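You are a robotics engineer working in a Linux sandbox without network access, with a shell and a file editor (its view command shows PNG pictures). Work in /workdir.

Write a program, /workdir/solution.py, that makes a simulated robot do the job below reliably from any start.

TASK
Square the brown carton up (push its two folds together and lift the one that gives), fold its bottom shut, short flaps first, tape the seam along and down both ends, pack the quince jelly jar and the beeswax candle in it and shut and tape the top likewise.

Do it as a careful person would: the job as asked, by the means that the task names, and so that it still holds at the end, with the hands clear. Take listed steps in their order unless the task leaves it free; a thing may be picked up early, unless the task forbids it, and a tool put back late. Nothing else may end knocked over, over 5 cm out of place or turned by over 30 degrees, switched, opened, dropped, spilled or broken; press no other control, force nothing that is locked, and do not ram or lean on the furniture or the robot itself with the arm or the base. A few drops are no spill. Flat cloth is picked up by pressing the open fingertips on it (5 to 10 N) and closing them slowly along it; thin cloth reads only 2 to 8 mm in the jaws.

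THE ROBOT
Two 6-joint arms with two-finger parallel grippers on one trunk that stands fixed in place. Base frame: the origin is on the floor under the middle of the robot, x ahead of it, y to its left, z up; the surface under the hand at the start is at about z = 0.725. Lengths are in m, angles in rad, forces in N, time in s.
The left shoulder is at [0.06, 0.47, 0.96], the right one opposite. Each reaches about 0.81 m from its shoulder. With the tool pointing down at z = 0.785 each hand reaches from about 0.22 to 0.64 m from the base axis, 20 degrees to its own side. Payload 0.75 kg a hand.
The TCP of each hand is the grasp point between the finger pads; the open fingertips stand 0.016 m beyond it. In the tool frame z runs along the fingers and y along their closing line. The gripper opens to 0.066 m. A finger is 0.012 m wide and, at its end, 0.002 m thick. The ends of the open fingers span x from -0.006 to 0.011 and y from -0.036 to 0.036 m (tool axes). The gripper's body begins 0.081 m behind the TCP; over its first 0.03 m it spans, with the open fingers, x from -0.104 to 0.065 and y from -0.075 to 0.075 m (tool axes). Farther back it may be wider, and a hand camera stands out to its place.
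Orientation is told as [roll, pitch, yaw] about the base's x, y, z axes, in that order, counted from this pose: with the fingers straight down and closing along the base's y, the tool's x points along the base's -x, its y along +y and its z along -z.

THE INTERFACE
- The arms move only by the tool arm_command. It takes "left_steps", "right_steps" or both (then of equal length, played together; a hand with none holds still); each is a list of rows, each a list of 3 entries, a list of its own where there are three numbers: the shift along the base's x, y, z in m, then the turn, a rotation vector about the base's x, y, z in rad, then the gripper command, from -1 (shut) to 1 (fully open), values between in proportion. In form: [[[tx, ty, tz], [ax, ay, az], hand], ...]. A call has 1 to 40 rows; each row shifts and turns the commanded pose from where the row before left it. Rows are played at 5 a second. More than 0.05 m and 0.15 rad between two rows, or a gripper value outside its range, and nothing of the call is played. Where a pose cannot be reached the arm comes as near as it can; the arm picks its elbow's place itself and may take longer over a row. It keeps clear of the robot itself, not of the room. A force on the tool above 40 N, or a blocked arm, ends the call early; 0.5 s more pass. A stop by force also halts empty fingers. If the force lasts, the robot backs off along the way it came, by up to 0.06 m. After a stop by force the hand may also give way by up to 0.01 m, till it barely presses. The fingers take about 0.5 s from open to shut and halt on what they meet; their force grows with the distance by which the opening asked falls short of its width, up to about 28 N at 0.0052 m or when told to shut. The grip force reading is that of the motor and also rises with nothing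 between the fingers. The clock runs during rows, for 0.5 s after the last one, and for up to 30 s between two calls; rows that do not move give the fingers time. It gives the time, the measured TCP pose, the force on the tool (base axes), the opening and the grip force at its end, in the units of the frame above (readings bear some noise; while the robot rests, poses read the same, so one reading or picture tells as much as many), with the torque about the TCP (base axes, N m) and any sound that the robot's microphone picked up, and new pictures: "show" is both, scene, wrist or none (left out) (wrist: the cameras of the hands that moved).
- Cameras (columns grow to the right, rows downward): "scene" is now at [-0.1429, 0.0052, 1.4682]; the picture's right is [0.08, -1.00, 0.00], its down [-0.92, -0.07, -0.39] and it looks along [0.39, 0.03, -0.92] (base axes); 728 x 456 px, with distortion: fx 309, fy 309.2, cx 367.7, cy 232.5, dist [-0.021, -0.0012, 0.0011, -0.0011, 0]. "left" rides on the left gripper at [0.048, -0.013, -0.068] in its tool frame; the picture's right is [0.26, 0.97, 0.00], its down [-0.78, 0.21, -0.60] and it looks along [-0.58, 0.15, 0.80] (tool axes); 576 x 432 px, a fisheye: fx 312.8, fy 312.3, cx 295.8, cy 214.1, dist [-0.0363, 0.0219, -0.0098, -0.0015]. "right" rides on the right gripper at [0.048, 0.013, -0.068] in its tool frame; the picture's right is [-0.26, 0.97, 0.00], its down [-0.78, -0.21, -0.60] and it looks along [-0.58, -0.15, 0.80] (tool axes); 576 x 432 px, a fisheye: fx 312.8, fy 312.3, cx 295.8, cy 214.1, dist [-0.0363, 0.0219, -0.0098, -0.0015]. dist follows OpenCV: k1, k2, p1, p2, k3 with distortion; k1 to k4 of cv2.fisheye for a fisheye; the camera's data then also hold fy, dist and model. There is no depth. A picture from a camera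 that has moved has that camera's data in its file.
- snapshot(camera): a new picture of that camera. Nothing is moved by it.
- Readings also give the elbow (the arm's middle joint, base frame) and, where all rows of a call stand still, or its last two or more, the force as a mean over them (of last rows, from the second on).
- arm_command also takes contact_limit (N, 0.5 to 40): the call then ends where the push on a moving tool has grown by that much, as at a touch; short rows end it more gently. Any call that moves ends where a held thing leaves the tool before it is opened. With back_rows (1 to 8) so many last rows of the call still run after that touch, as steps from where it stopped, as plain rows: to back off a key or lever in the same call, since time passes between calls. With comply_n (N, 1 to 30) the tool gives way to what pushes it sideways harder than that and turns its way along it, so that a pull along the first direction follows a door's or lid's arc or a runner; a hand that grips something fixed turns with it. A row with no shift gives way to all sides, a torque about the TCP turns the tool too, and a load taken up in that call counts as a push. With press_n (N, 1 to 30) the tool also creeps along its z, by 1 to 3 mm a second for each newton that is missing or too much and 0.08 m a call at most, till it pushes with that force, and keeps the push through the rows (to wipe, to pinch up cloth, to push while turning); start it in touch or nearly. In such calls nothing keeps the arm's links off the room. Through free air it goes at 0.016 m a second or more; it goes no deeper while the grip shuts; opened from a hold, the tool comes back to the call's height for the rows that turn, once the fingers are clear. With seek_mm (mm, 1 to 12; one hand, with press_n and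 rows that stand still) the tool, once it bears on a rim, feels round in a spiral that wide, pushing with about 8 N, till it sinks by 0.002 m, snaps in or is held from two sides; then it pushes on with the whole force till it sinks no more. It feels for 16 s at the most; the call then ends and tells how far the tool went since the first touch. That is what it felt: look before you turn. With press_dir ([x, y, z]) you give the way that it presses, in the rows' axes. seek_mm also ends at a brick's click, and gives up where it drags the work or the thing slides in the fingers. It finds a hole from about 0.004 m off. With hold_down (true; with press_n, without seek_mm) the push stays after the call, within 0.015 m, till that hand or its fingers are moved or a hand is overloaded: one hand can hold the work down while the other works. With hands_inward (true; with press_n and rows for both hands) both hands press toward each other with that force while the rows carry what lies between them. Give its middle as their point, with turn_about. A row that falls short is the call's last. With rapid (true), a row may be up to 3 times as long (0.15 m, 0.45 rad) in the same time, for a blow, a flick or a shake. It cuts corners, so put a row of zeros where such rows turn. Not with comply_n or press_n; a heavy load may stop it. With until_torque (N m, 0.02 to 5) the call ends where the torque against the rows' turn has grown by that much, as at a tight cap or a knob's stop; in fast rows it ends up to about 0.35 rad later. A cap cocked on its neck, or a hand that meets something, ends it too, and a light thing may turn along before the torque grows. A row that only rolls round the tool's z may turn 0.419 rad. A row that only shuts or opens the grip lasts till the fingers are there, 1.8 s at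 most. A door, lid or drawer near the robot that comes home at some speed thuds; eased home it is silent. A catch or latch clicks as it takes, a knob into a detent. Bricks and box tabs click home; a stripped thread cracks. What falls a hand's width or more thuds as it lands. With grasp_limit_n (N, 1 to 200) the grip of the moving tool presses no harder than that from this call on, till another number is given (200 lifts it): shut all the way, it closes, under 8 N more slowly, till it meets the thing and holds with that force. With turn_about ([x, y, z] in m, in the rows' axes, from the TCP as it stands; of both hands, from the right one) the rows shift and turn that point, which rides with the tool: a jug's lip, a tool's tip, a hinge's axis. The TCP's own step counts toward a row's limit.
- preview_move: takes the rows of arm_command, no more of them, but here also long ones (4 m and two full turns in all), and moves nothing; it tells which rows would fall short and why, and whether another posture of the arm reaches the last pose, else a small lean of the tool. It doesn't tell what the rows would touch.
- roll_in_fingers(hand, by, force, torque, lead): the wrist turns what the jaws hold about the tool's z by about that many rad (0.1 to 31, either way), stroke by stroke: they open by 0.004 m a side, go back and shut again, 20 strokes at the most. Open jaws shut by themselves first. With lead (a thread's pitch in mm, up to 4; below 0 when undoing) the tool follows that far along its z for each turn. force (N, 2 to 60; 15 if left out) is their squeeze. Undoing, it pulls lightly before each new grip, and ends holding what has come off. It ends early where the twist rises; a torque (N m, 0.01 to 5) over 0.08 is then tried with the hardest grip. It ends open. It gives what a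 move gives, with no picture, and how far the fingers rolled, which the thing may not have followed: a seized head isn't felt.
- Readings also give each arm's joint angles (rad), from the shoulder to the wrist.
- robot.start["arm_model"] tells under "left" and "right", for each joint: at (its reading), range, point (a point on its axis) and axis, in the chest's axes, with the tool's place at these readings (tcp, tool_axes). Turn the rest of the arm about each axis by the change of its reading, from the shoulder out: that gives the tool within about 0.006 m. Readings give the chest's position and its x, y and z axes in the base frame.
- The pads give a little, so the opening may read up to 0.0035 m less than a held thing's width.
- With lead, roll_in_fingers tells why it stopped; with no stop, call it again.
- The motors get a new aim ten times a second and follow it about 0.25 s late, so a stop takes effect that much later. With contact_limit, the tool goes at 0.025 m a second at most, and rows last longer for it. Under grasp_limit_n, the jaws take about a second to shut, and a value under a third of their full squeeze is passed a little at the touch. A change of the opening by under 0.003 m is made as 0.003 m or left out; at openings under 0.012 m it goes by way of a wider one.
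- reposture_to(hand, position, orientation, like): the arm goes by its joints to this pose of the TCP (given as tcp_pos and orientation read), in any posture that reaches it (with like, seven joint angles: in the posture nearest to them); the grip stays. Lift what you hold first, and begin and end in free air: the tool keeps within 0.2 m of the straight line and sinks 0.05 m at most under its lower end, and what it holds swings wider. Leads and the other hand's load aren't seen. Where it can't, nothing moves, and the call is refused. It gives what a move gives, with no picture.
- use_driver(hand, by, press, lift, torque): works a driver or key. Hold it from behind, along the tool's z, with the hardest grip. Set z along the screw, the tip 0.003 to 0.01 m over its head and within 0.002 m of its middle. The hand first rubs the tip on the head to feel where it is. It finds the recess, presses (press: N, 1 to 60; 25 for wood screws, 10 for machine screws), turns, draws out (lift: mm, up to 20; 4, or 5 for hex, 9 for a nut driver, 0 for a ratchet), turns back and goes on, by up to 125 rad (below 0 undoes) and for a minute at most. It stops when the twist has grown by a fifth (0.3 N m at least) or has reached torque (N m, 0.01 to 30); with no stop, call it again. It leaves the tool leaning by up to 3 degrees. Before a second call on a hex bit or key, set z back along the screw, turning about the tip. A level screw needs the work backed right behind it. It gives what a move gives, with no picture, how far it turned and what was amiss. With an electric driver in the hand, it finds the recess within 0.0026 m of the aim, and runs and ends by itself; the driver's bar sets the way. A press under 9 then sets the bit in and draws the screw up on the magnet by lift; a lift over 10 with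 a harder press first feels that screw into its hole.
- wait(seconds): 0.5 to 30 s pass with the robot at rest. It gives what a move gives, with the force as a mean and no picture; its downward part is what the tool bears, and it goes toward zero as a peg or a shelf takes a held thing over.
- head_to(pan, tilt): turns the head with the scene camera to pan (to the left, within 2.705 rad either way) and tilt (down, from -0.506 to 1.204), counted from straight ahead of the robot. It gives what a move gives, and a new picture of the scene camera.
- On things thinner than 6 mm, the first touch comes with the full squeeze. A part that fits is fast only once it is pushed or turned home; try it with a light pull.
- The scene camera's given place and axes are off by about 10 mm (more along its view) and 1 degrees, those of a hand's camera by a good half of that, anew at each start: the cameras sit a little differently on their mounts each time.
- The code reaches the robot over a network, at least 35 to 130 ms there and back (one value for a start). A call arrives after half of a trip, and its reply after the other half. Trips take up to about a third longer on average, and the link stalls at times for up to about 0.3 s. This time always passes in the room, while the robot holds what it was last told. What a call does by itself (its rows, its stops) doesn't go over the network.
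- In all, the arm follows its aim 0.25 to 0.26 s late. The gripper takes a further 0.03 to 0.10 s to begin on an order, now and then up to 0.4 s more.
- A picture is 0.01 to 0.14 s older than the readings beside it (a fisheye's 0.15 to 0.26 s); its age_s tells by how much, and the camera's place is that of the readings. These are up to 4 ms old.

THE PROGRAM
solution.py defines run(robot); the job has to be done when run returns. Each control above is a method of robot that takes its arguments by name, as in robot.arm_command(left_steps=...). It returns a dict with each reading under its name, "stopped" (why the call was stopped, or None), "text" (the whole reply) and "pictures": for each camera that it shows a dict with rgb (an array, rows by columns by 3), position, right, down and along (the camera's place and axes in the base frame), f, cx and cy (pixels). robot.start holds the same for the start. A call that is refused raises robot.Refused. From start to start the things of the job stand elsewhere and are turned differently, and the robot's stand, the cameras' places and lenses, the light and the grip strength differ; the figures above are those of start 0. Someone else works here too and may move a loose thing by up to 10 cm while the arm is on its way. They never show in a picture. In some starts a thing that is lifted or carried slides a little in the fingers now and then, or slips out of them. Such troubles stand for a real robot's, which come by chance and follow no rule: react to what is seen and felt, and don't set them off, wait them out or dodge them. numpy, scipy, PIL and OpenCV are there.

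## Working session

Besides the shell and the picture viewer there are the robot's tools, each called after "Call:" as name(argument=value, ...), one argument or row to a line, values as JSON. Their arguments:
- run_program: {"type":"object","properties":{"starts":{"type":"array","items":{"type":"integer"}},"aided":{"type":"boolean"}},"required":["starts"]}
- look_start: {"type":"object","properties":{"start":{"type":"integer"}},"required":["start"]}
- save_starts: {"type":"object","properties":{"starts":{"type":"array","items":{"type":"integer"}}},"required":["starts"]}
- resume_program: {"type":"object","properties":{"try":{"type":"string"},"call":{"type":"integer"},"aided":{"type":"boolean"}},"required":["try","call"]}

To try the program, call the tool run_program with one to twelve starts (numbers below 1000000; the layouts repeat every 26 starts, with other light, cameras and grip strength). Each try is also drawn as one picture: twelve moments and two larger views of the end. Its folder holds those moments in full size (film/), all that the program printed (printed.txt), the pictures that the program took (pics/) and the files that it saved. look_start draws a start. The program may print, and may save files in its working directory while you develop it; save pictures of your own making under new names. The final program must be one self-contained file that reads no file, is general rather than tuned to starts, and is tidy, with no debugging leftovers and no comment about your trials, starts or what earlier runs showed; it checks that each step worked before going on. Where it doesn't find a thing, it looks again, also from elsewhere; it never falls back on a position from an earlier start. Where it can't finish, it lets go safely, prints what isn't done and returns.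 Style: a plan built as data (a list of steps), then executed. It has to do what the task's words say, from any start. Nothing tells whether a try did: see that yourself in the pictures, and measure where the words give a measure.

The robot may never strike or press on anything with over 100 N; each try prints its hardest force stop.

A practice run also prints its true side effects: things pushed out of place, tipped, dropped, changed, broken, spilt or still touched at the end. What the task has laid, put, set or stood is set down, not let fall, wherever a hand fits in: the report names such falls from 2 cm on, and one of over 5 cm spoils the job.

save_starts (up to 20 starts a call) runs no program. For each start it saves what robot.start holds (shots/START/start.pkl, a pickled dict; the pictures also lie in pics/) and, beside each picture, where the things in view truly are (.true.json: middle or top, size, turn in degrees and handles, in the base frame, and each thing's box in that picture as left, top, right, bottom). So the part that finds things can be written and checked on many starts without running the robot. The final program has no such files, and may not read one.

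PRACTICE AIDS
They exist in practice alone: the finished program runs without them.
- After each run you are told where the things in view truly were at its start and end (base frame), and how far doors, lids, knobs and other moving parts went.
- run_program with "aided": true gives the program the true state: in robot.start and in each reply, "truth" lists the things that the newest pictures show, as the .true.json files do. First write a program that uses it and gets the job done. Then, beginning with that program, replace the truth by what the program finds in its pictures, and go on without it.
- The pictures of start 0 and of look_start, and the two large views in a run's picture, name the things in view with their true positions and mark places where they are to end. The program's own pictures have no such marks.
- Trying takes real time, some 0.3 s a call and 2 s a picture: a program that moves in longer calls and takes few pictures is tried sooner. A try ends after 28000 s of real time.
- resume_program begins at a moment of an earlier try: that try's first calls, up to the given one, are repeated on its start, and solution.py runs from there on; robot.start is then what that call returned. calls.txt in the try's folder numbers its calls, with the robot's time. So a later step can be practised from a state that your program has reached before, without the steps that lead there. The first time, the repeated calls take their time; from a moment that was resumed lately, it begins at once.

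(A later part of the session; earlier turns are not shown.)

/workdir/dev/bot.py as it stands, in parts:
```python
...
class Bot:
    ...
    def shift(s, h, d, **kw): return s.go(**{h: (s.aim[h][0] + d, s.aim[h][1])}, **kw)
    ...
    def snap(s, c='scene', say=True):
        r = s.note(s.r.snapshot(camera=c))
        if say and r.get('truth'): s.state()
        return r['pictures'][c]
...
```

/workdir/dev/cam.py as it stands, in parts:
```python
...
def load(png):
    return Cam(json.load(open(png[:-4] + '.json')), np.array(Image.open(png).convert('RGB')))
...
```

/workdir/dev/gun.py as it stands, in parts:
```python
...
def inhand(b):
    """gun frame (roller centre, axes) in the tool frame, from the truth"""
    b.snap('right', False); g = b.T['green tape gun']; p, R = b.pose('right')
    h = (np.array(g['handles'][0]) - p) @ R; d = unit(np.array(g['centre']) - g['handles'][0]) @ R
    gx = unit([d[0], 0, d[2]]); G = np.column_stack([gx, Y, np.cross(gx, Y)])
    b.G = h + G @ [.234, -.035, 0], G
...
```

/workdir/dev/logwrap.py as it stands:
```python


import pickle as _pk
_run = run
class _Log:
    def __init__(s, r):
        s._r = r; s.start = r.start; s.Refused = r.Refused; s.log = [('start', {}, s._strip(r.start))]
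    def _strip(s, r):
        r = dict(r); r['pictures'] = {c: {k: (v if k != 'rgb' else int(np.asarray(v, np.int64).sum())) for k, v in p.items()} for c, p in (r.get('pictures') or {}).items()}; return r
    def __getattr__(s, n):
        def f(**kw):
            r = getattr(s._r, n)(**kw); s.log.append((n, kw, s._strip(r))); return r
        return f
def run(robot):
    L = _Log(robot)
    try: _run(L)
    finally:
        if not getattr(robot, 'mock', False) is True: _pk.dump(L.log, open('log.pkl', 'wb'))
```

```bash
cd /workdir; ls; ls dev runs; ls runs/025_start0 runs/025_start0/pics runs/025_start0/film; cat dev/bot.py
```

```text
dev
pics
runs
shots
solution.py
start0
v
dev:
base0.py
bot.py
cam.py
e1.py
e10.py
e11.py
e12.py
e13.py
e14.py
e15.py
e16.py
e17.py
e18.py
e19.py
e2.py
e3.py
e4.py
e5.py
e6.py
e7.py
e8.py
e9.py
gun.py
kin.py
logwrap.py
mk.sh
mock.py
mont.py
stiff.py
t1.py
t2.py
t3.py
t4.py

runs:
003_start1
004_start1
005_start1
006_start1
007_start1
008_start1
009_start1
010_start1
011_start1
012_start1
013_start0
013_start5
014_start5
015_start0
016_start0
017_start0
018_start0
019_start1
020_start1
021_start1
022_start1
023_start1
024_start1
025_start0
runs/025_start0:
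calls.txt
film
film.png
log.pkl
pics
printed.txt
solution.py

runs/025_start0/film:
00_21s.png
01_23s.png
02_29s.png
03_35s.png
04_37s.png
05_39s.png
06_40s.png
07_42s.png
08_44s.png
09_46s.png
10_47s.png
11_47s.png

runs/025_start0/pics:
018_scene.json
018_scene.png
019_right.json
019_right.png
023_right.json
023_right.png
029_scene.json
029_scene.png
031_scene.json
031_scene.png
033_scene.json
033_scene.png
035_scene.json
035_scene.png
036_left.json
036_left.png
038_scene.json
038_scene.png
040_scene.json
040_scene.png
042_scene.json
042_scene.png
044_scene.json
044_scene.png
046_scene.json
046_scene.png
np.set_printoptions(precision=3, suppress=True, linewidth=200)
HANDS = ('left', 'right')
TABLE = 0.725
def lookat(hand, campos, target, y):
    cp = np.array([0.048, 0.013 if hand == 'right' else -0.013, -0.068])
    al = unit([-0.58, -0.15 if hand == 'right' else 0.15, 0.80])
    A = frame(al, [0, 1, 0]); B = frame(np.array(target) - campos, y)
    R = B @ A.T
    return np.array(campos) - R @ cp, R
class Bot:
    def __init__(s, robot):
        s.r = robot; s.last = robot.start; s.T = {}
        s.aim = {h: s.pose(h) for h in HANDS}
        s.grip = {h: float(np.clip(s.last[h + '_opening'] / 0.033 - 1, -1, 1)) for h in HANDS}
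        for h in HANDS:
            if s.last[h + '_grasp_force'] > 5: s.grip[h] = -1
        s.note(robot.start)
    def note(s, r):
        if 'left_tcp_pos' in r: s.last = r
        if r.get('truth'):
            s.now = {t['name'].replace('brown carton ', ''): t for t in r['truth']}; s.T.update(s.now)
        return r
    def pose(s, h): return np.array(s.last[h + '_tcp_pos']), rpy2R(s.last[h + '_orientation'])
    def sync(s, *hs):
        for h in hs: s.aim[h] = s.pose(h)
    def show(s, tag, h):
        L = s.last; p, R = s.pose(h); cp, cR = s.aim[h]
        snd = [l for l in L['text'].split('\n') if 'sound' in l.lower()]
        print(tag, h[0], 't', L['clock'], 'p', p, 'e', np.round((p - cp) * 1000), np.round(np.degrees(rvec(R @ cR.T)), 1), 'F', L[h + '_ft_force'], 'op', L[h + '_opening'], L['stopped'] or '', *snd)
    def path(s, v=0.03, w=0.12, tag='', quiet=False, **kw):
        ways = {h: kw.pop(h) for h in HANDS if h in kw}
        rows = {h: [] for h in ways}
        for k in range(len(next(iter(ways.values())))):
            n = 1; d = {}
            for h, way in ways.items():
                t = way[k]
                if len(t) > 2: s.grip[h] = float(t[2])
                dp = np.array(t[0]) - s.aim[h][0]; dr = rvec(t[1] @ s.aim[h][1].T)
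                n = max(n, int(np.ceil(np.linalg.norm(dp) / v - 1e-6)), int(np.ceil(np.linalg.norm(dr) / w - 1e-6)))
                d[h] = dp, dr; s.aim[h] = np.array(t[0], float), t[1]
            for h, (dp, dr) in d.items(): rows[h] += [[(dp / n).tolist(), (dr / n).tolist(), s.grip[h]]] * n
        N = len(next(iter(rows.values()))); show = kw.pop('show', None)
        for i in range(0, N, 40):
            a = {h + '_steps': r[i:i + 40] for h, r in rows.items()}
            if show and i + 40 >= N: a['show'] = show
            s.note(s.r.arm_command(**a, **kw))
            if s.last['stopped']: break
        if not quiet:
            for h in ways: s.show(tag, h)
        if s.last['stopped']: s.sync(*ways)
        return s.last
    def go(s, **kw):
        for h in HANDS:
            if h in kw: kw[h] = [kw[h]]
        return s.path(**kw)
    def free(s, n=2, **kw):
        hs = [h for h in HANDS if h in kw]; tag = kw.pop('tag', 'free')
        for i in range(n):
            s.sync(*hs); s.go(quiet=True, **kw)
        for h in hs: s.show(tag, h)
    def shift(s, h, d, **kw): return s.go(**{h: (s.aim[h][0] + d, s.aim[h][1])}, **kw)
    def hand(s, h, g, n=3, **kw):
        s.grip[h] = g; s.note(s.r.arm_command(**{h + '_steps': [[[0, 0, 0], [0, 0, 0], g]] * n}, **kw)); s.show('grip', h)
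    def wait(s, t=0.5): return s.note(s.r.wait(seconds=t))
    def snap(s, c='scene', say=True):
        r = s.note(s.r.snapshot(camera=c))
        if say and r.get('truth'): s.state()
        return r['pictures'][c]
    def state(s):
        T = s.now; g = lambda n: ('%.0f' % (T[n]['now'] + 0.01)) if n in T else '?'
        w = [T[n]['now'] for n in ('left wall', 'right wall') if n in T] + [180 - T[n]['now'] for n in ('back wall',) if n in T]
        o = ['wall', '%.0f' % w[0] if w else '?']
        for e in ('bottom', 'top'): o += [e[0] + '[' + ' '.join(g(f'{k} {e} flap') for k in ('left', 'right', 'front', 'back')) + ']']
        for n, t in T.items():
            if n == 'brown carton' or (n == 'green tape gun' and getattr(s, 'gun', 0)): o.append(f"{n[-3:]} {t['centre']} y{t['yaw']} t{t['tilt']}")
            elif 'tape' in n and 'gun' not in n: o.append(str(t))
        print('   TRUE', *o)
    def best_q(s, h, p, R, ref=None):
        ref = joints(s.last, h) if ref is None else ref
        qs = [q + [0, 0, 0, a, 0, c] for q in ik(h, p, R) for a in (0,) for c in (0,)]
        qs = [q for q in qs if margin(q) > 0.02]
        return min(qs, key=lambda q: np.abs(q - ref).sum())
    def travel(s, v=0.04, w=0.13, **kw):
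        ways = {}
        for h in HANDS:
            if h in kw:
                t = kw.pop(h); q0 = joints(s.last, h); q1 = s.best_q(h, t[0], t[1]); s.sync(h)
                if len(t) > 2: s.grip[h] = t[2]
                ways[h] = q0, q1
        n = max(int(np.ceil(np.abs(q1 - q0).max() / 0.09)) for q0, q1 in ways.values()) + 1
        r = s.path(v=v, w=w, **{h: [fk(h, q0 + (q1 - q0) * k / n) for k in range(1, n + 1)] for h, (q0, q1) in ways.items()}, **kw)
        for h, (q0, q1) in ways.items(): print('   q', np.degrees(joints(s.last, h)).round(), np.degrees(q1).round())
        return r
def gunpose(roller, s, lam):
    gx = -np.cos(lam) * Z - np.sin(lam) * s; gz = np.cross(Z, s); G = np.column_stack([gx, np.cross(gz, gx), gz])
    return roller + G @ [-.19, .035, 0], G @ R0
    
def lean(b, h, pose, F):
    """aim that makes the hand at pose push with F"""
    J = jac(h, joints(b.last, h)); d = J @ (J.T @ np.r_[F, 0, 0, 0] / KP)
    return pose[0] + d[:3], rot(d[3:]) @ pose[1]
```

```bash
cd /workdir; cat dev/kin.py dev/gun.py dev/e19.py dev/mk.sh; cat runs/025_start0/printed.txt | tail -50
```

```text
import numpy as np
from scipy.spatial.transform import Rotation as Rot
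R0 = np.diag([-1., 1., -1.])
X, Y, Z = np.eye(3)
rad = np.radians
def rpy2R(o): return Rot.from_euler('xyz', o).as_matrix() @ R0
def R2rpy(R): return Rot.from_matrix(R @ R0.T).as_euler('xyz')
def rot(v): return Rot.from_rotvec(v).as_matrix()
def rvec(R): return Rot.from_matrix(R).as_rotvec()
def unit(v):
    v = np.asarray(v, float); return v / np.linalg.norm(v)
def frame(z, y):
    z = unit(z); y = np.asarray(y, float); y = unit(y - z * (y @ z)); return np.column_stack([np.cross(y, z), y, z])
SH = {'left': np.array([0.06, 0.47, 0.96]), 'right': np.array([0.06, -0.47, 0.96])}
LIM = np.array([[-3.054, 3.054], [-1.815, 1.2217], [0.035, 3.1067], [-3.054, 3.054], [-1.8326, 2.199], [-3.054, 3.054]])
def Ry(a): c, s = np.cos(a), np.sin(a); return np.array([[c, 0, s], [0, 1, 0], [-s, 0, c]])
def Rz(a): c, s = np.cos(a), np.sin(a); return np.array([[c, -s, 0], [s, c, 0], [0, 0, 1]])
def Rx(a): c, s = np.cos(a), np.sin(a); return np.array([[1, 0, 0], [0, c, -s], [0, s, c]])
def fk(h, q, full=False):
    g = 1 if h == 'right' else -1
    A = Rz(g * q[0]); B = A @ Ry(q[1]); el = SH[h] + B @ [0.06, 0, 0.3]
    C = B @ Ry(q[2]); D = C @ Rz(g * q[3]); wr = el + C @ [0, 0, 0.3]
    E = D @ Ry(q[4]); F = E @ Rz(g * q[5]); p = wr + F @ [0, 0, 0.2]
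    if full: return p, F, [SH[h], SH[h], el, el, wr, wr], [g * Z, A[:, 1], A[:, 1], g * C[:, 2], D[:, 1], g * E[:, 2]]
    return p, F
def ik(h, p, R):
    g = 1 if h == 'right' else -1
    w = np.asarray(p) - 0.2 * R[:, 2] - SH[h]
    a = np.arctan2(w[1], w[0]); r = np.hypot(w[0], w[1]); d = np.linalg.norm(w); l1 = np.hypot(.06, .3); off = np.arctan2(.06, .3)
    c = (d * d - l1 * l1 - .09) / (2 * l1 * .3)
    if abs(c) > 1: return []
    e = np.arccos(c); q2 = np.arctan2(r, w[2]) - np.arctan2(.3 * np.sin(e), l1 + .3 * np.cos(e)) - off; q3 = e + off
    M = (Rz(a) @ Ry(q2 + q3)).T @ R
    out = []
    for s in (1, -1):
        q5 = s * np.arccos(np.clip(M[2, 2], -1, 1)); q4 = np.arctan2(s * M[1, 2], s * M[0, 2]); q6 = np.arctan2(s * M[2, 1], -s * M[2, 0])
        out.append(np.array([g * a, q2, q3, g * q4, q5, g * q6]))
    return out
def margin(q): return np.min(np.minimum(q - LIM[:, 0], LIM[:, 1] - q))
def joints(L, h): return np.delete(np.array(L[h + '_joint angles']), 2)
KP = np.array([70., 250, 250, 80, 120, 15])
def jac(h, q):
    p, F, pts, axs = fk(h, q, True)
    return np.array([np.r_[np.cross(a, p - o), a] for o, a in zip(pts, axs)]).T
def rel(b, c='right'):
    b.snap(c, False)
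    g = b.T['green tape gun']; p, R = b.pose('right')
    gx = unit(np.array(g['centre']) - g['handles'][0])
    print('      in tool: handle', (np.array(g['handles'][0]) - p) @ R, 'dir', gx @ R, 'tilt', g['tilt'], 'T', b.last['right_ft_torque'], [t for n, t in b.now.items() if 'tape' in n and 'gun' not in n])
    
PSI = rad(42)
def gunpose(roller, s, lam):
    gx = -np.cos(lam) * Z - np.sin(lam) * s; gz = np.cross(Z, s); G = np.column_stack([gx, np.cross(gz, gx), gz])
    return roller + G @ [-.234, .035, -0.003], G @ Ry(-PSI) @ R0
def getgun(b):
    g = b.T['green tape gun']; A = Rz(rad(g['yaw'])); hp = np.array(g['handles'][0]) + A @ [0.012, 0, 0]
    R = A @ R0
    b.free(n=1, right=(hp + 0.15 * Z, R, 0.6))
    b.free(right=(hp + 0.05 * Z, R), v=0.015)
    b.free(right=(hp - 0.007 * Z, R), v=0.015)
    b.hand('right', -1, 8, grasp_limit_n=12)
    piv = hp + A @ [0.232, 0, -0.029]; p0 = b.aim['right'][0]
    def at(a, t): return piv + A @ Ry(rad(a)) @ A.T @ (p0 - piv), A @ Ry(rad(t)) @ R0
    b.path(right=[at(x, 0) for x in np.linspace(5, 45, 9)], v=0.015)
    b.hand('right', -1, 5, grasp_limit_n=200)
    b.path(right=[at(x, x - 45) for x in np.linspace(50, 65, 4)], v=0.015)
    b.shift('right', 0.07 * Z, v=0.01); rel(b)
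def inhand(b):
    """gun frame (roller centre, axes) in the tool frame, from the truth"""
    b.snap('right', False); g = b.T['green tape gun']; p, R = b.pose('right')
    h = (np.array(g['handles'][0]) - p) @ R; d = unit(np.array(g['centre']) - g['handles'][0]) @ R
    gx = unit([d[0], 0, d[2]]); G = np.column_stack([gx, Y, np.cross(gx, Y)])
    b.G = h + G @ [.234, -.035, 0], G
def gpose(b, roller, s, lam):
    gx = -np.cos(lam) * Z - np.sin(lam) * s; gz = np.cross(Z, s); G = np.column_stack([gx, np.cross(gz, gx), gz])
    R = G @ b.G[1].T
    return roller - R @ b.G[0], R
def roller(b):
    p, R = b.pose('right'); return p + R @ b.G[0]
def run(robot):
    b = Bot(robot); b.gun = 1; b.snap(); inhand(b); s = -X
    b.free(n=1, left=(np.array([.36, .08, .85]), R0, -1), right=gpose(b, np.array([.49, -.27, .82]), s, rad(10)))
    b.free(n=1, left=(np.array([.36, .06, .77]), R0, -1), right=gpose(b, np.array([.47, -.10, .79]), s, rad(10))); inhand(b)
    b.shift('left', -.03 * Z, v=.004, contact_limit=8)
    b.free(right=gpose(b, np.array([.47, -.10, .77]), s, rad(10)))
    b.shift('right', -.05 * Z, v=.004, contact_limit=5); p = roller(b); print(p); b.snap()
    for i in range(1, 4):
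        b.go(right=lean(b, 'right', gpose(b, p + .04 * i * s, s, rad(10)), -5 * Z), v=.008); print(roller(b)); b.snap()
    b.snap('left', False)
    p = roller(b)
    for lam in (-10, -30, -45, -60):
        b.go(right=lean(b, 'right', gpose(b, p, s, rad(lam)), -5 * Z), v=.02, w=.06); print(roller(b)); b.snap()
    b.shift('right', .05 * Z); b.snap()
#!/bin/bash
cd /workdir/dev; cat kin.py bot.py "$@" logwrap.py > ../solution.py
   TRUE wall 2 b[0 0 ? 0] t[0 0 0 0] ton [0.354, 0.005, 0.727] y-75.0 t0 gun [0.478, -0.335, 0.906] y-4.0 t83
free l t 27.0 p [0.357 0.084 0.85 ] e [-3.  4.  0.] [ 0.5  0.2 -0.1] F [-1.4, 1.9, 0.9] op 0.0 
free r t 27.0 p [ 0.487 -0.257  1.054] e [4. 1. 2.] [-3.7  2.  -0.7] F [3.8, 0.9, -2.7] op 0.0218 
free l t 28.9 p [0.361 0.063 0.768] e [ 1.  3. -2.] [ 0.3 -0.2  0. ] F [-1.5, 3.5, 1.2] op 0.0 
free r t 28.9 p [ 0.454 -0.087  1.027] e [-9.  1.  5.] [-0.7 -0.6 -0.1] F [-1.9, -1.6, -4.1] op 0.0218 
 l t 31.1 p [0.361 0.061 0.752] e [ 1.  1. 12.] [ 0.1 -0.3  0. ] F [-1.4, 2.0, 1.0] op 0.0 stopped in row 8 (left hand): the force on the tool changed by as much as was asked; the commanded pose now lies on the row's line, as far along as the tool got
free r t 32.7 p [ 0.463 -0.091  0.996] e [-2. -1. -5.] [-0.5  0.7 -0. ] F [-2.9, -2.3, -5.6] op 0.0218 
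 r t 34.9 p [ 0.467 -0.088  0.98 ] e [ 1.  3. 29.] [ 0.1 -0.   0.3] F [-1.6, -1.5, -0.5] op 0.0218 stopped in row 8 (right hand): the force on the tool changed by as much as was asked; the commanded pose now lies on the row's line, as far along as the tool got
[ 0.471 -0.097  0.749]
   TRUE wall 2 b[0 ? 0 0] t[0 ? 0 1] ton [0.354, 0.004, 0.727] y-75.0 t0 gun [0.5, -0.097, 0.897] y-4.0 t88
 r t 36.7 p [ 0.431 -0.089  0.98 ] e [6. 0. 9.] [ 0.9 -1.8  0.9] F [3.4, 2.5, 6.9] op 0.0218 
[ 0.439 -0.098  0.749]
   TRUE wall 2 b[0 ? 0 0] t[0 ? 0 1] ton [0.354, 0.004, 0.727] y-75.0 t0 gun [0.466, -0.098, 0.898] y-3.0 t88
 r t 38.5 p [ 0.39  -0.089  0.98 ] e [5. 0. 9.] [ 0.8 -1.5  0.9] F [2.7, 1.5, 6.0] op 0.0218 
[ 0.397 -0.099  0.749]
   TRUE wall 2 b[0 ? 0 0] t[0 ? 0 1] ton [0.354, 0.004, 0.727] y-75.0 t0 gun [0.425, -0.098, 0.898] y-3.0 t88
 r t 40.4 p [ 0.35  -0.087  0.98 ] e [5. 2. 8.] [ 0.8 -1.4  0.8] F [3.0, 2.7, 5.4] op 0.0218 
[ 0.357 -0.097  0.749]
   TRUE wall 2 b[0 ? 0 0] t[0 ? 0 1] ton [0.354, 0.004, 0.727] y-75.0 t0 gun [0.384, -0.096, 0.898] y-3.0 t88
 r t 42.3 p [ 0.428 -0.091  0.969] e [-2. -1.  9.] [ 0.9 -0.1 -1.2] F [-1.6, -1.4, 3.8] op 0.0218 
[ 0.35  -0.099  0.751]
   TRUE wall 2 b[0 ? 0 0] t[0 ? 0 1] ton [0.354, 0.004, 0.727] y-75.0 t0 gun [0.427, -0.102, 0.878] y-175.0 t89
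 r t 44.3 p [ 0.493 -0.09   0.921] e [-8. -1.  1.] [-0.3 -1.  -1.2] F [3.4, 1.2, 2.5] op 0.0226 
[ 0.349 -0.1    0.741]
   TRUE wall 2 b[0 ? 0 0] t[0 ? 0 1] ton [0.354, 0.004, 0.727] y-75.0 t0 gun [0.457, -0.104, 0.837] y-175.0 t87
 r t 45.1 p [ 0.492 -0.09   0.919] e [-51.  -1.  42.] [ -0.8 -14.9  -1.3] F [3.0, 3.1, 2.3] op 0.0226 
[ 0.344 -0.1    0.741]
   TRUE wall 2 b[0 ? 0 0] t[0 ? 0 1] ton [0.354, 0.004, 0.727] y-75.0 t0 gun [0.454, -0.105, 0.835] y-175.0 t86
 r t 45.9 p [ 0.493 -0.091  0.921] e [-79.  -3.  98.] [ -0.9 -30.9   0.1] F [-2.4, -0.4, -1.8] op 0.0222 
[ 0.349 -0.104  0.741]
   TRUE wall 2 b[0 ? 0 0] t[0 ? 0 1] ton [0.354, 0.004, 0.727] y-75.0 t0 gun [0.459, -0.105, 0.838] y-174.0 t86
 r t 46.8 p [ 0.492 -0.092  0.926] e [-80.  -3.  52.] [ -0.5 -31.2   0.5] F [-1.0, -0.6, -3.0] op 0.0222 
   TRUE wall 2 b[0 ? 0 0] t[0 ? 0 1] ton [0.354, 0.004, 0.727] y-75.0 t0 gun [0.461, -0.101, 0.841] y-179.0 t90
```

```bash
cd /workdir; cat dev/mont.py; python dev/mont.py runs/025_start0/pics/029_scene.png runs/025_start0/pics/033_scene.png runs/025_start0/pics/035_scene.png runs/025_start0/pics/036_left.png runs/025_start0/pics/040_scene.png runs/025_start0/pics/046_scene.png -c 2
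```

```text
import sys
from PIL import Image, ImageDraw
def mont(files, cols=3, scale=1.0, out='/workdir/v/a.png', crop=None, rot=False):
    ims=[Image.open(f).convert('RGB') for f in files]
    if rot: ims=[i.rotate(180) if 'scene' not in f else i for i,f in zip(ims,files)]
    if crop: ims=[i.crop(crop) for i in ims]
    ims=[i.resize((int(i.width*scale),int(i.height*scale)),Image.LANCZOS) for i in ims]
    w=max(i.width for i in ims); h=max(i.height for i in ims)
    W=Image.new('RGB',(w*min(cols,len(ims)),h*((len(ims)+cols-1)//cols)))
    for k,(i,f) in enumerate(zip(ims,files)):
        ImageDraw.Draw(i).text((3,3),f.split('/')[-1],fill=(0,255,255))
        W.paste(i,((k%cols)*w,(k//cols)*h))
    W.save(out)
if __name__=='__main__':
    import argparse
    a=argparse.ArgumentParser(); a.add_argument('files',nargs='+'); a.add_argument('-c',type=int,default=3); a.add_argument('-s',type=float,default=1); a.add_argument('-o',default='/workdir/v/a.png'); a.add_argument('-k'); a.add_argument('-r',action='store_true')
    a=a.parse_args(); mont(a.files,a.c,a.s,a.o,tuple(map(int,a.k.split(','))) if a.k else None,a.r)
```

View /workdir/v/a.png

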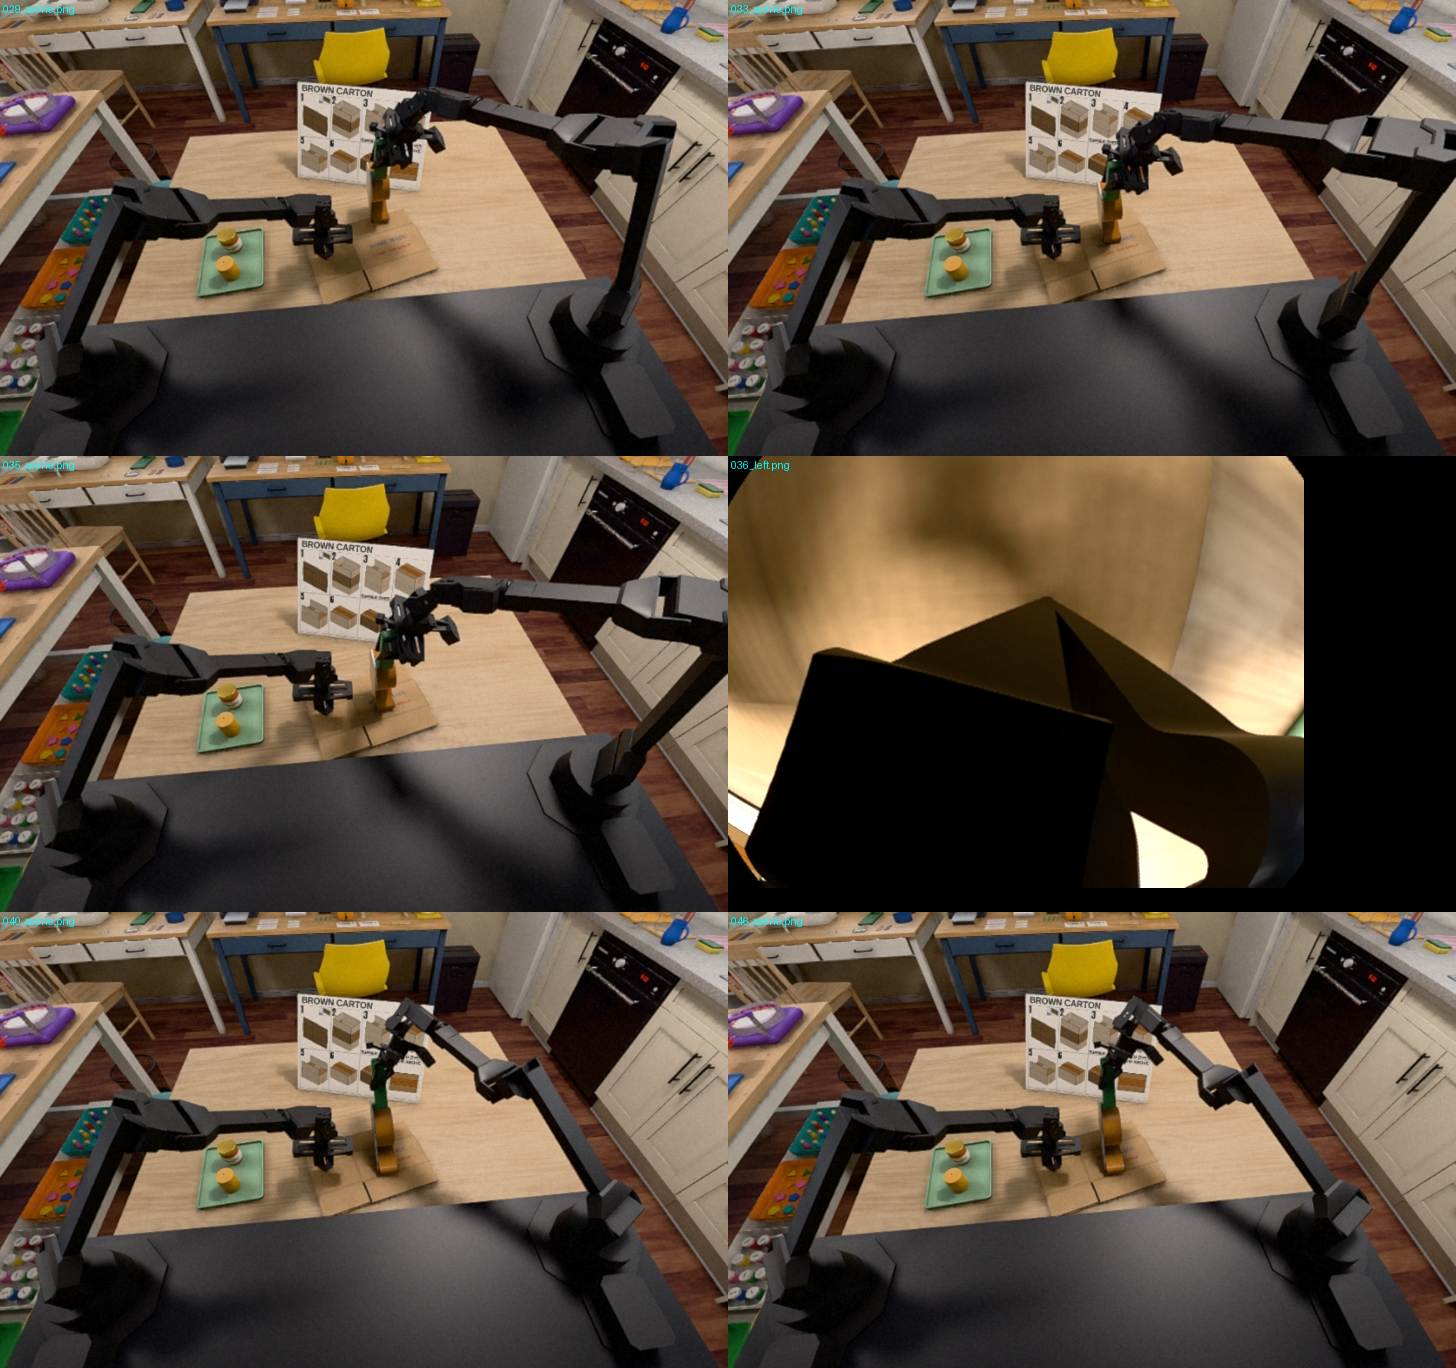

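View /workdir/runs/025_start0/film.png

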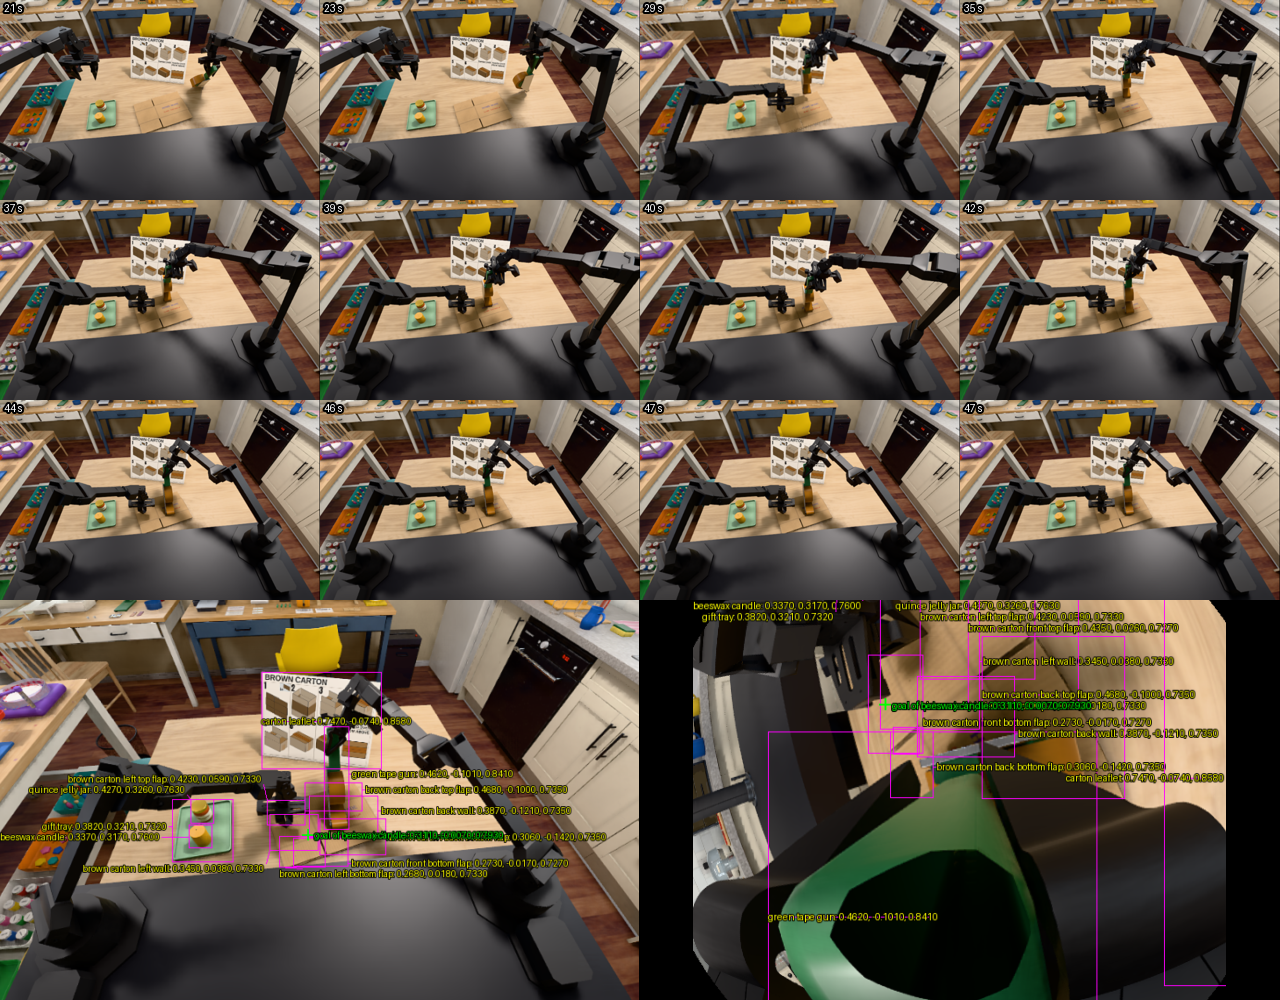

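```bash
cd /workdir; python dev/mont.py runs/025_start0/pics/029_scene.png runs/025_start0/pics/035_scene.png runs/025_start0/pics/038_scene.png runs/025_start0/pics/046_scene.png -c 4 -s 3 -k 330,150,450,310; python - <<E
import json,glob
f=sorted(glob.glob('/workdir/shots/0/pics/*scene*true.json'))[0]
for t in json.load(open(f)) if isinstance(json.load(open(f)),list) else json.load(open(f)).items(): print(t)
E
```

```text
('time_s', 0.0)
('things', [{'name': 'brown carton', 'centre': [0.354, 0.005, 0.727], 'size': [0.2, 0.101, 0.004], 'yaw': -75.0, 'tilt': 0, 'foot_top_z': [0.725, 0.728]}, {'name': 'quince jelly jar', 'centre': [0.427, 0.326, 0.763], 'size': [0.05, 0.05, 0.066], 'yaw': -84.0, 'tilt': 0, 'foot_top_z': [0.73, 0.796], 'box': [257, 112, 282, 141]}, {'name': 'brown carton inside', 'top': [0.311, -0.007, 0.793], 'size': [0.188, 0.118], 'yaw': -75.0}, {'name': 'beeswax candle', 'centre': [0.337, 0.317, 0.76], 'size': [0.046, 0.046, 0.061], 'yaw': 6.0, 'tilt': 0, 'foot_top_z': [0.73, 0.791], 'box': [254, 141, 279, 168]}, {'name': 'brown carton left bottom flap', 'centre': [0.268, 0.018, 0.733], 'handles': [[0.249, -0.008, 0.734]], 'moves': 'turns', 'axis': [0.25, -0.97, 0.03], 'pivot': [0.3, 0.027, 0.733], 'now': 0.0, 'shut_open': [90.0, 0.0], 'box': [351, 176, 402, 202]}, {'name': 'brown carton front bottom flap', 'centre': [0.273, -0.017, 0.727], 'handles': [[0.241, 0.008, 0.727]], 'moves': 'turns', 'axis': [-0.25, 0.97, 0.0], 'pivot': [0.305, -0.008, 0.727], 'now': 0.0, 'shut_open': [90.0, 0.0], 'box': [353, 178, 428, 203]}, {'name': 'brown carton left wall', 'centre': [0.345, 0.039, 0.733], 'moves': 'turns', 'axis': [-0.97, -0.25, 0.0], 'pivot': [0.362, -0.024, 0.733], 'now': 2.0, 'shut_open': [90.0, 0.0], 'box': [344, 147, 397, 184]}, {'name': 'brown carton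 back bottom flap', 'centre': [0.306, -0.142, 0.735], 'handles': [[0.29, -0.18, 0.735]], 'moves': 'turns', 'axis': [0.25, -0.97, 0.0], 'pivot': [0.338, -0.134, 0.735], 'now': 0.0, 'shut_open': [90.0, 0.0], 'box': [399, 166, 477, 199]}, {'name': 'brown carton left top flap', 'centre': [0.423, 0.059, 0.733], 'handles': [[0.447, 0.065, 0.733]], 'moves': 'turns', 'axis': [-0.25, 0.97, -0.03], 'pivot': [0.391, 0.05, 0.733], 'now': 0.0, 'shut_open': [90.0, 0.0], 'box': [342, 129, 389, 155]}, {'name': 'brown carton back wall', 'centre': [0.387, -0.121, 0.735], 'moves': 'turns', 'axis': [-0.97, -0.25, 0.0], 'pivot': [0.412, -0.218, 0.733], 'now': 178.0, 'shut_open': [90.0, 0.0], 'box': [390, 136, 470, 178]}, {'name': 'brown carton front top flap', 'centre': [0.435, 0.026, 0.727], 'handles': [[0.459, 0.032, 0.727]], 'moves': 'turns', 'axis': [0.25, -0.97, 0.0], 'pivot': [0.403, 0.017, 0.727], 'now': 0.0, 'shut_open': [90.0, 0.0], 'box': [343, 130, 391, 147]}, {'name': 'gift tray', 'centre': [0.382, 0.321, 0.732], 'size': [0.17, 0.2, 0.014], 'yaw': -84.0, 'tilt': 0, 'foot_top_z': [0.725, 0.739], 'box': [236, 118, 304, 179]}, {'name': 'brown carton back top flap', 'centre': [0.468, -0.1, 0.735], 'handles': [[0.492, -0.094, 0.735]], 'moves': 'turns', 'axis': [-0.25, 0.97, 0.0], 'pivot': [0.436, -0.108, 0.735], 'now': 0.0, 'shut_open': [90.0, 0.0], 'box': [387, 118, 458, 145]}, {'name': 'green tape gun', 'centre': [0.383, -0.346, 0.754], 'size': [0.307, 0.125, 0.058], 'yaw': 7.0, 'tilt': 0, 'foot_top_z': [0.725, 0.783], 'handles': [[0.293, -0.374, 0.754]], 'box': [485, 107, 541, 212]}])
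```

View /workdir/v/a.png

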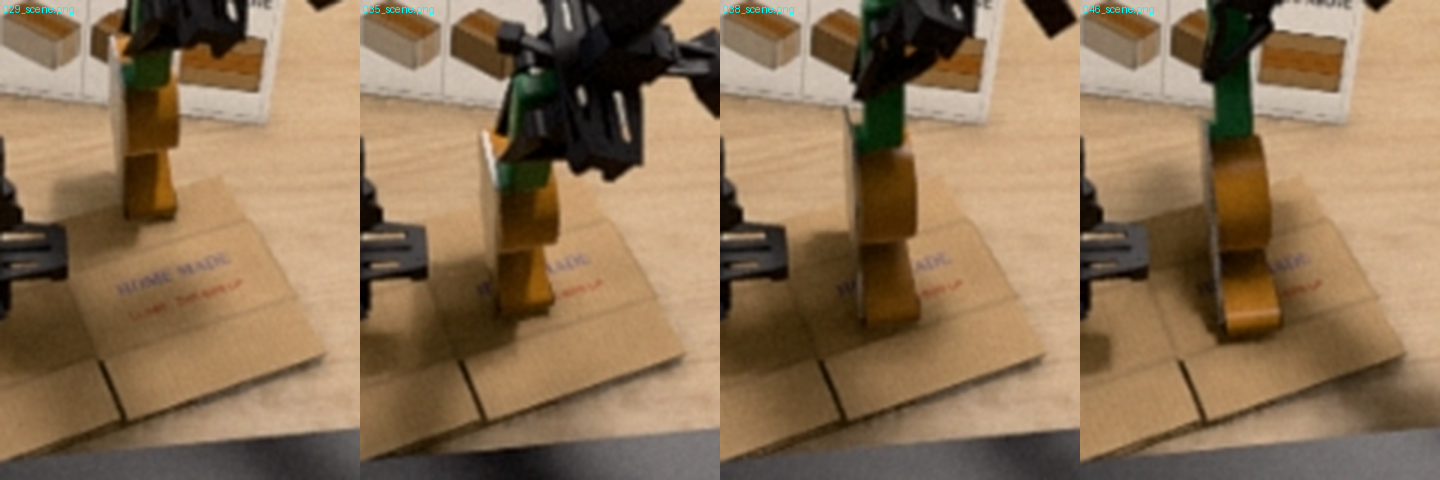

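```bash
cd /workdir; cat runs/025_start0/calls.txt | cut -c1-150; cat dev/logwrap.py dev/mock.py; cat > dev/e20.py <<'E'
def run(robot):
    b = Bot(robot); b.gun = 1; inhand(b)
    b.shift('right', .03 * Z, v=.01); b.snap(); print(b.last['text'][-300:])
    b.shift('right', .05 * Z, v=.01); b.snap()
    b.shift('right', -.08 * Y, v=.01); b.snap()
    b.shift('right', -.08 * Y, v=.01); b.snap()
    print([t for t in b.now])
E
dev/mk.sh gun.py e20.py
```

```text
1 1.2 s head_to
2 1.3 s snapshot
3 4.5 s arm_command
4 6.4 s arm_command
5 7.3 s arm_command
6 8.7 s arm_command
7 9.4 s arm_command
8 13.4 s arm_command
9 17.5 s arm_command
10 19.1 s arm_command
11 21.2 s arm_command
12 23.2 s arm_command
13 23.3 s snapshot
14 23.4 s snapshot
15 27.0 s arm_command
16 28.9 s arm_command
17 28.9 s snapshot
18 31.1 s arm_command
19 31.9 s arm_command
20 32.7 s arm_command
21 34.9 s arm_command
22 34.9 s snapshot
23 36.7 s arm_command
24 36.8 s snapshot
25 38.5 s arm_command
26 38.6 s snapshot
27 40.4 s arm_command
28 40.4 s snapshot
29 40.5 s snapshot
30 42.3 s arm_command
31 42.3 s snapshot
32 44.3 s arm_command
33 44.3 s snapshot
34 45.1 s arm_command
35 45.2 s snapshot
36 45.9 s arm_command
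37 46.0 s snapshot
38 46.8 s arm_command
39 46.8 s snapshot


import pickle as _pk
_run = run
class _Log:
    def __init__(s, r):
        s._r = r; s.start = r.start; s.Refused = r.Refused; s.log = [('start', {}, s._strip(r.start))]
    def _strip(s, r):
        r = dict(r); r['pictures'] = {c: {k: (v if k != 'rgb' else int(np.asarray(v, np.int64).sum())) for k, v in p.items()} for c, p in (r.get('pictures') or {}).items()}; return r
    def __getattr__(s, n):
        def f(**kw):
            r = getattr(s._r, n)(**kw); s.log.append((n, kw, s._strip(r))); return r
        return f
def run(robot):
    L = _Log(robot)
    try: _run(L)
    finally:
        if not getattr(robot, 'mock', False) is True: _pk.dump(L.log, open('log.pkl', 'wb'))
"""Kinematic dry run: python3 mock.py RUNDIR CALL  |  python3 mock.py shots/N"""
import sys, pickle, runpy, copy, json, os
sys.path.insert(0, '/workdir/dev')
from kin import *
class Mock:
    mock = True
    class Refused(Exception): pass
    def __init__(s, src, call=None):
        s.truth = {}
        if call is None:
            st = pickle.load(open(src + '/start.pkl', 'rb'))
            for c in ('scene', 'left', 'right'):
                for t in json.load(open(f'{src}/pics/000_{c}.true.json'))['things']: s.truth[t['name']] = t
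        else:
            log = pickle.load(open(src + '/log.pkl', 'rb')); st = {}
            for n, kw, r in log[:call + 1 if call >= 0 else None]:
                st.update(r)
                for t in r.get('truth') or []: s.truth[t['name']] = t
        s.st = st; st['truth'] = list(s.truth.values()); s.start = copy.deepcopy(st); s.n = 0
        s.pose = {h: (np.array(st[h + '_tcp_pos']), rpy2R(st[h + '_orientation'])) for h in SH}
    def reply(s): s.n += 1; s.st['stopped'] = None; s.st['pictures'] = {'scene': None, 'left': None, 'right': None}; r = copy.deepcopy(s.st); r['pictures'] = {c: {} for c in r['pictures']}; return r
    def arm_command(s, **kw):
        for h in SH:
            rows = kw.get(h + '_steps')
            if not rows: continue
            assert len(rows) <= 40
            p, R = s.pose[h]; q = joints(s.st, h); bad = None
            for t, a, g in rows:
                assert np.linalg.norm(t) <= .05 and np.linalg.norm(a) <= .15 and -1 <= g <= 1, (t, a, g)
                p = p + t; R = rot(a) @ R; qs = ik(h, p, R)
                if not qs: bad = ('reach', p); continue
                q1 = min(qs, key=lambda x: np.abs(x - q).sum())
                if margin(q1) < 0 or np.abs(q1 - q).max() > .6: bad = ('limit/jump', np.degrees(q).round(), np.degrees(q1).round())
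                q = q1
            if bad: print('!!!!!!', h, bad)
            s.pose[h] = p, R; s.st[h + '_tcp_pos'] = np.round(p, 4).tolist(); s.st[h + '_orientation'] = R2rpy(R).tolist(); s.st[h + '_joint angles'] = np.insert(q, 2, 0).tolist()
            s.st[h + '_opening'] = round((g + 1) * .033, 4)
        s.st['clock'] = round(s.st['clock'] + .5 + .2 * len(kw.get('left_steps') or kw.get('right_steps')), 1)
        return s.reply()
    def __getattr__(s, n): return lambda **kw: s.reply()
if __name__ == '__main__':
    runpy.run_path('/workdir/solution.py')['run'](Mock(sys.argv[1], int(sys.argv[2]) if len(sys.argv) > 2 else None))
```

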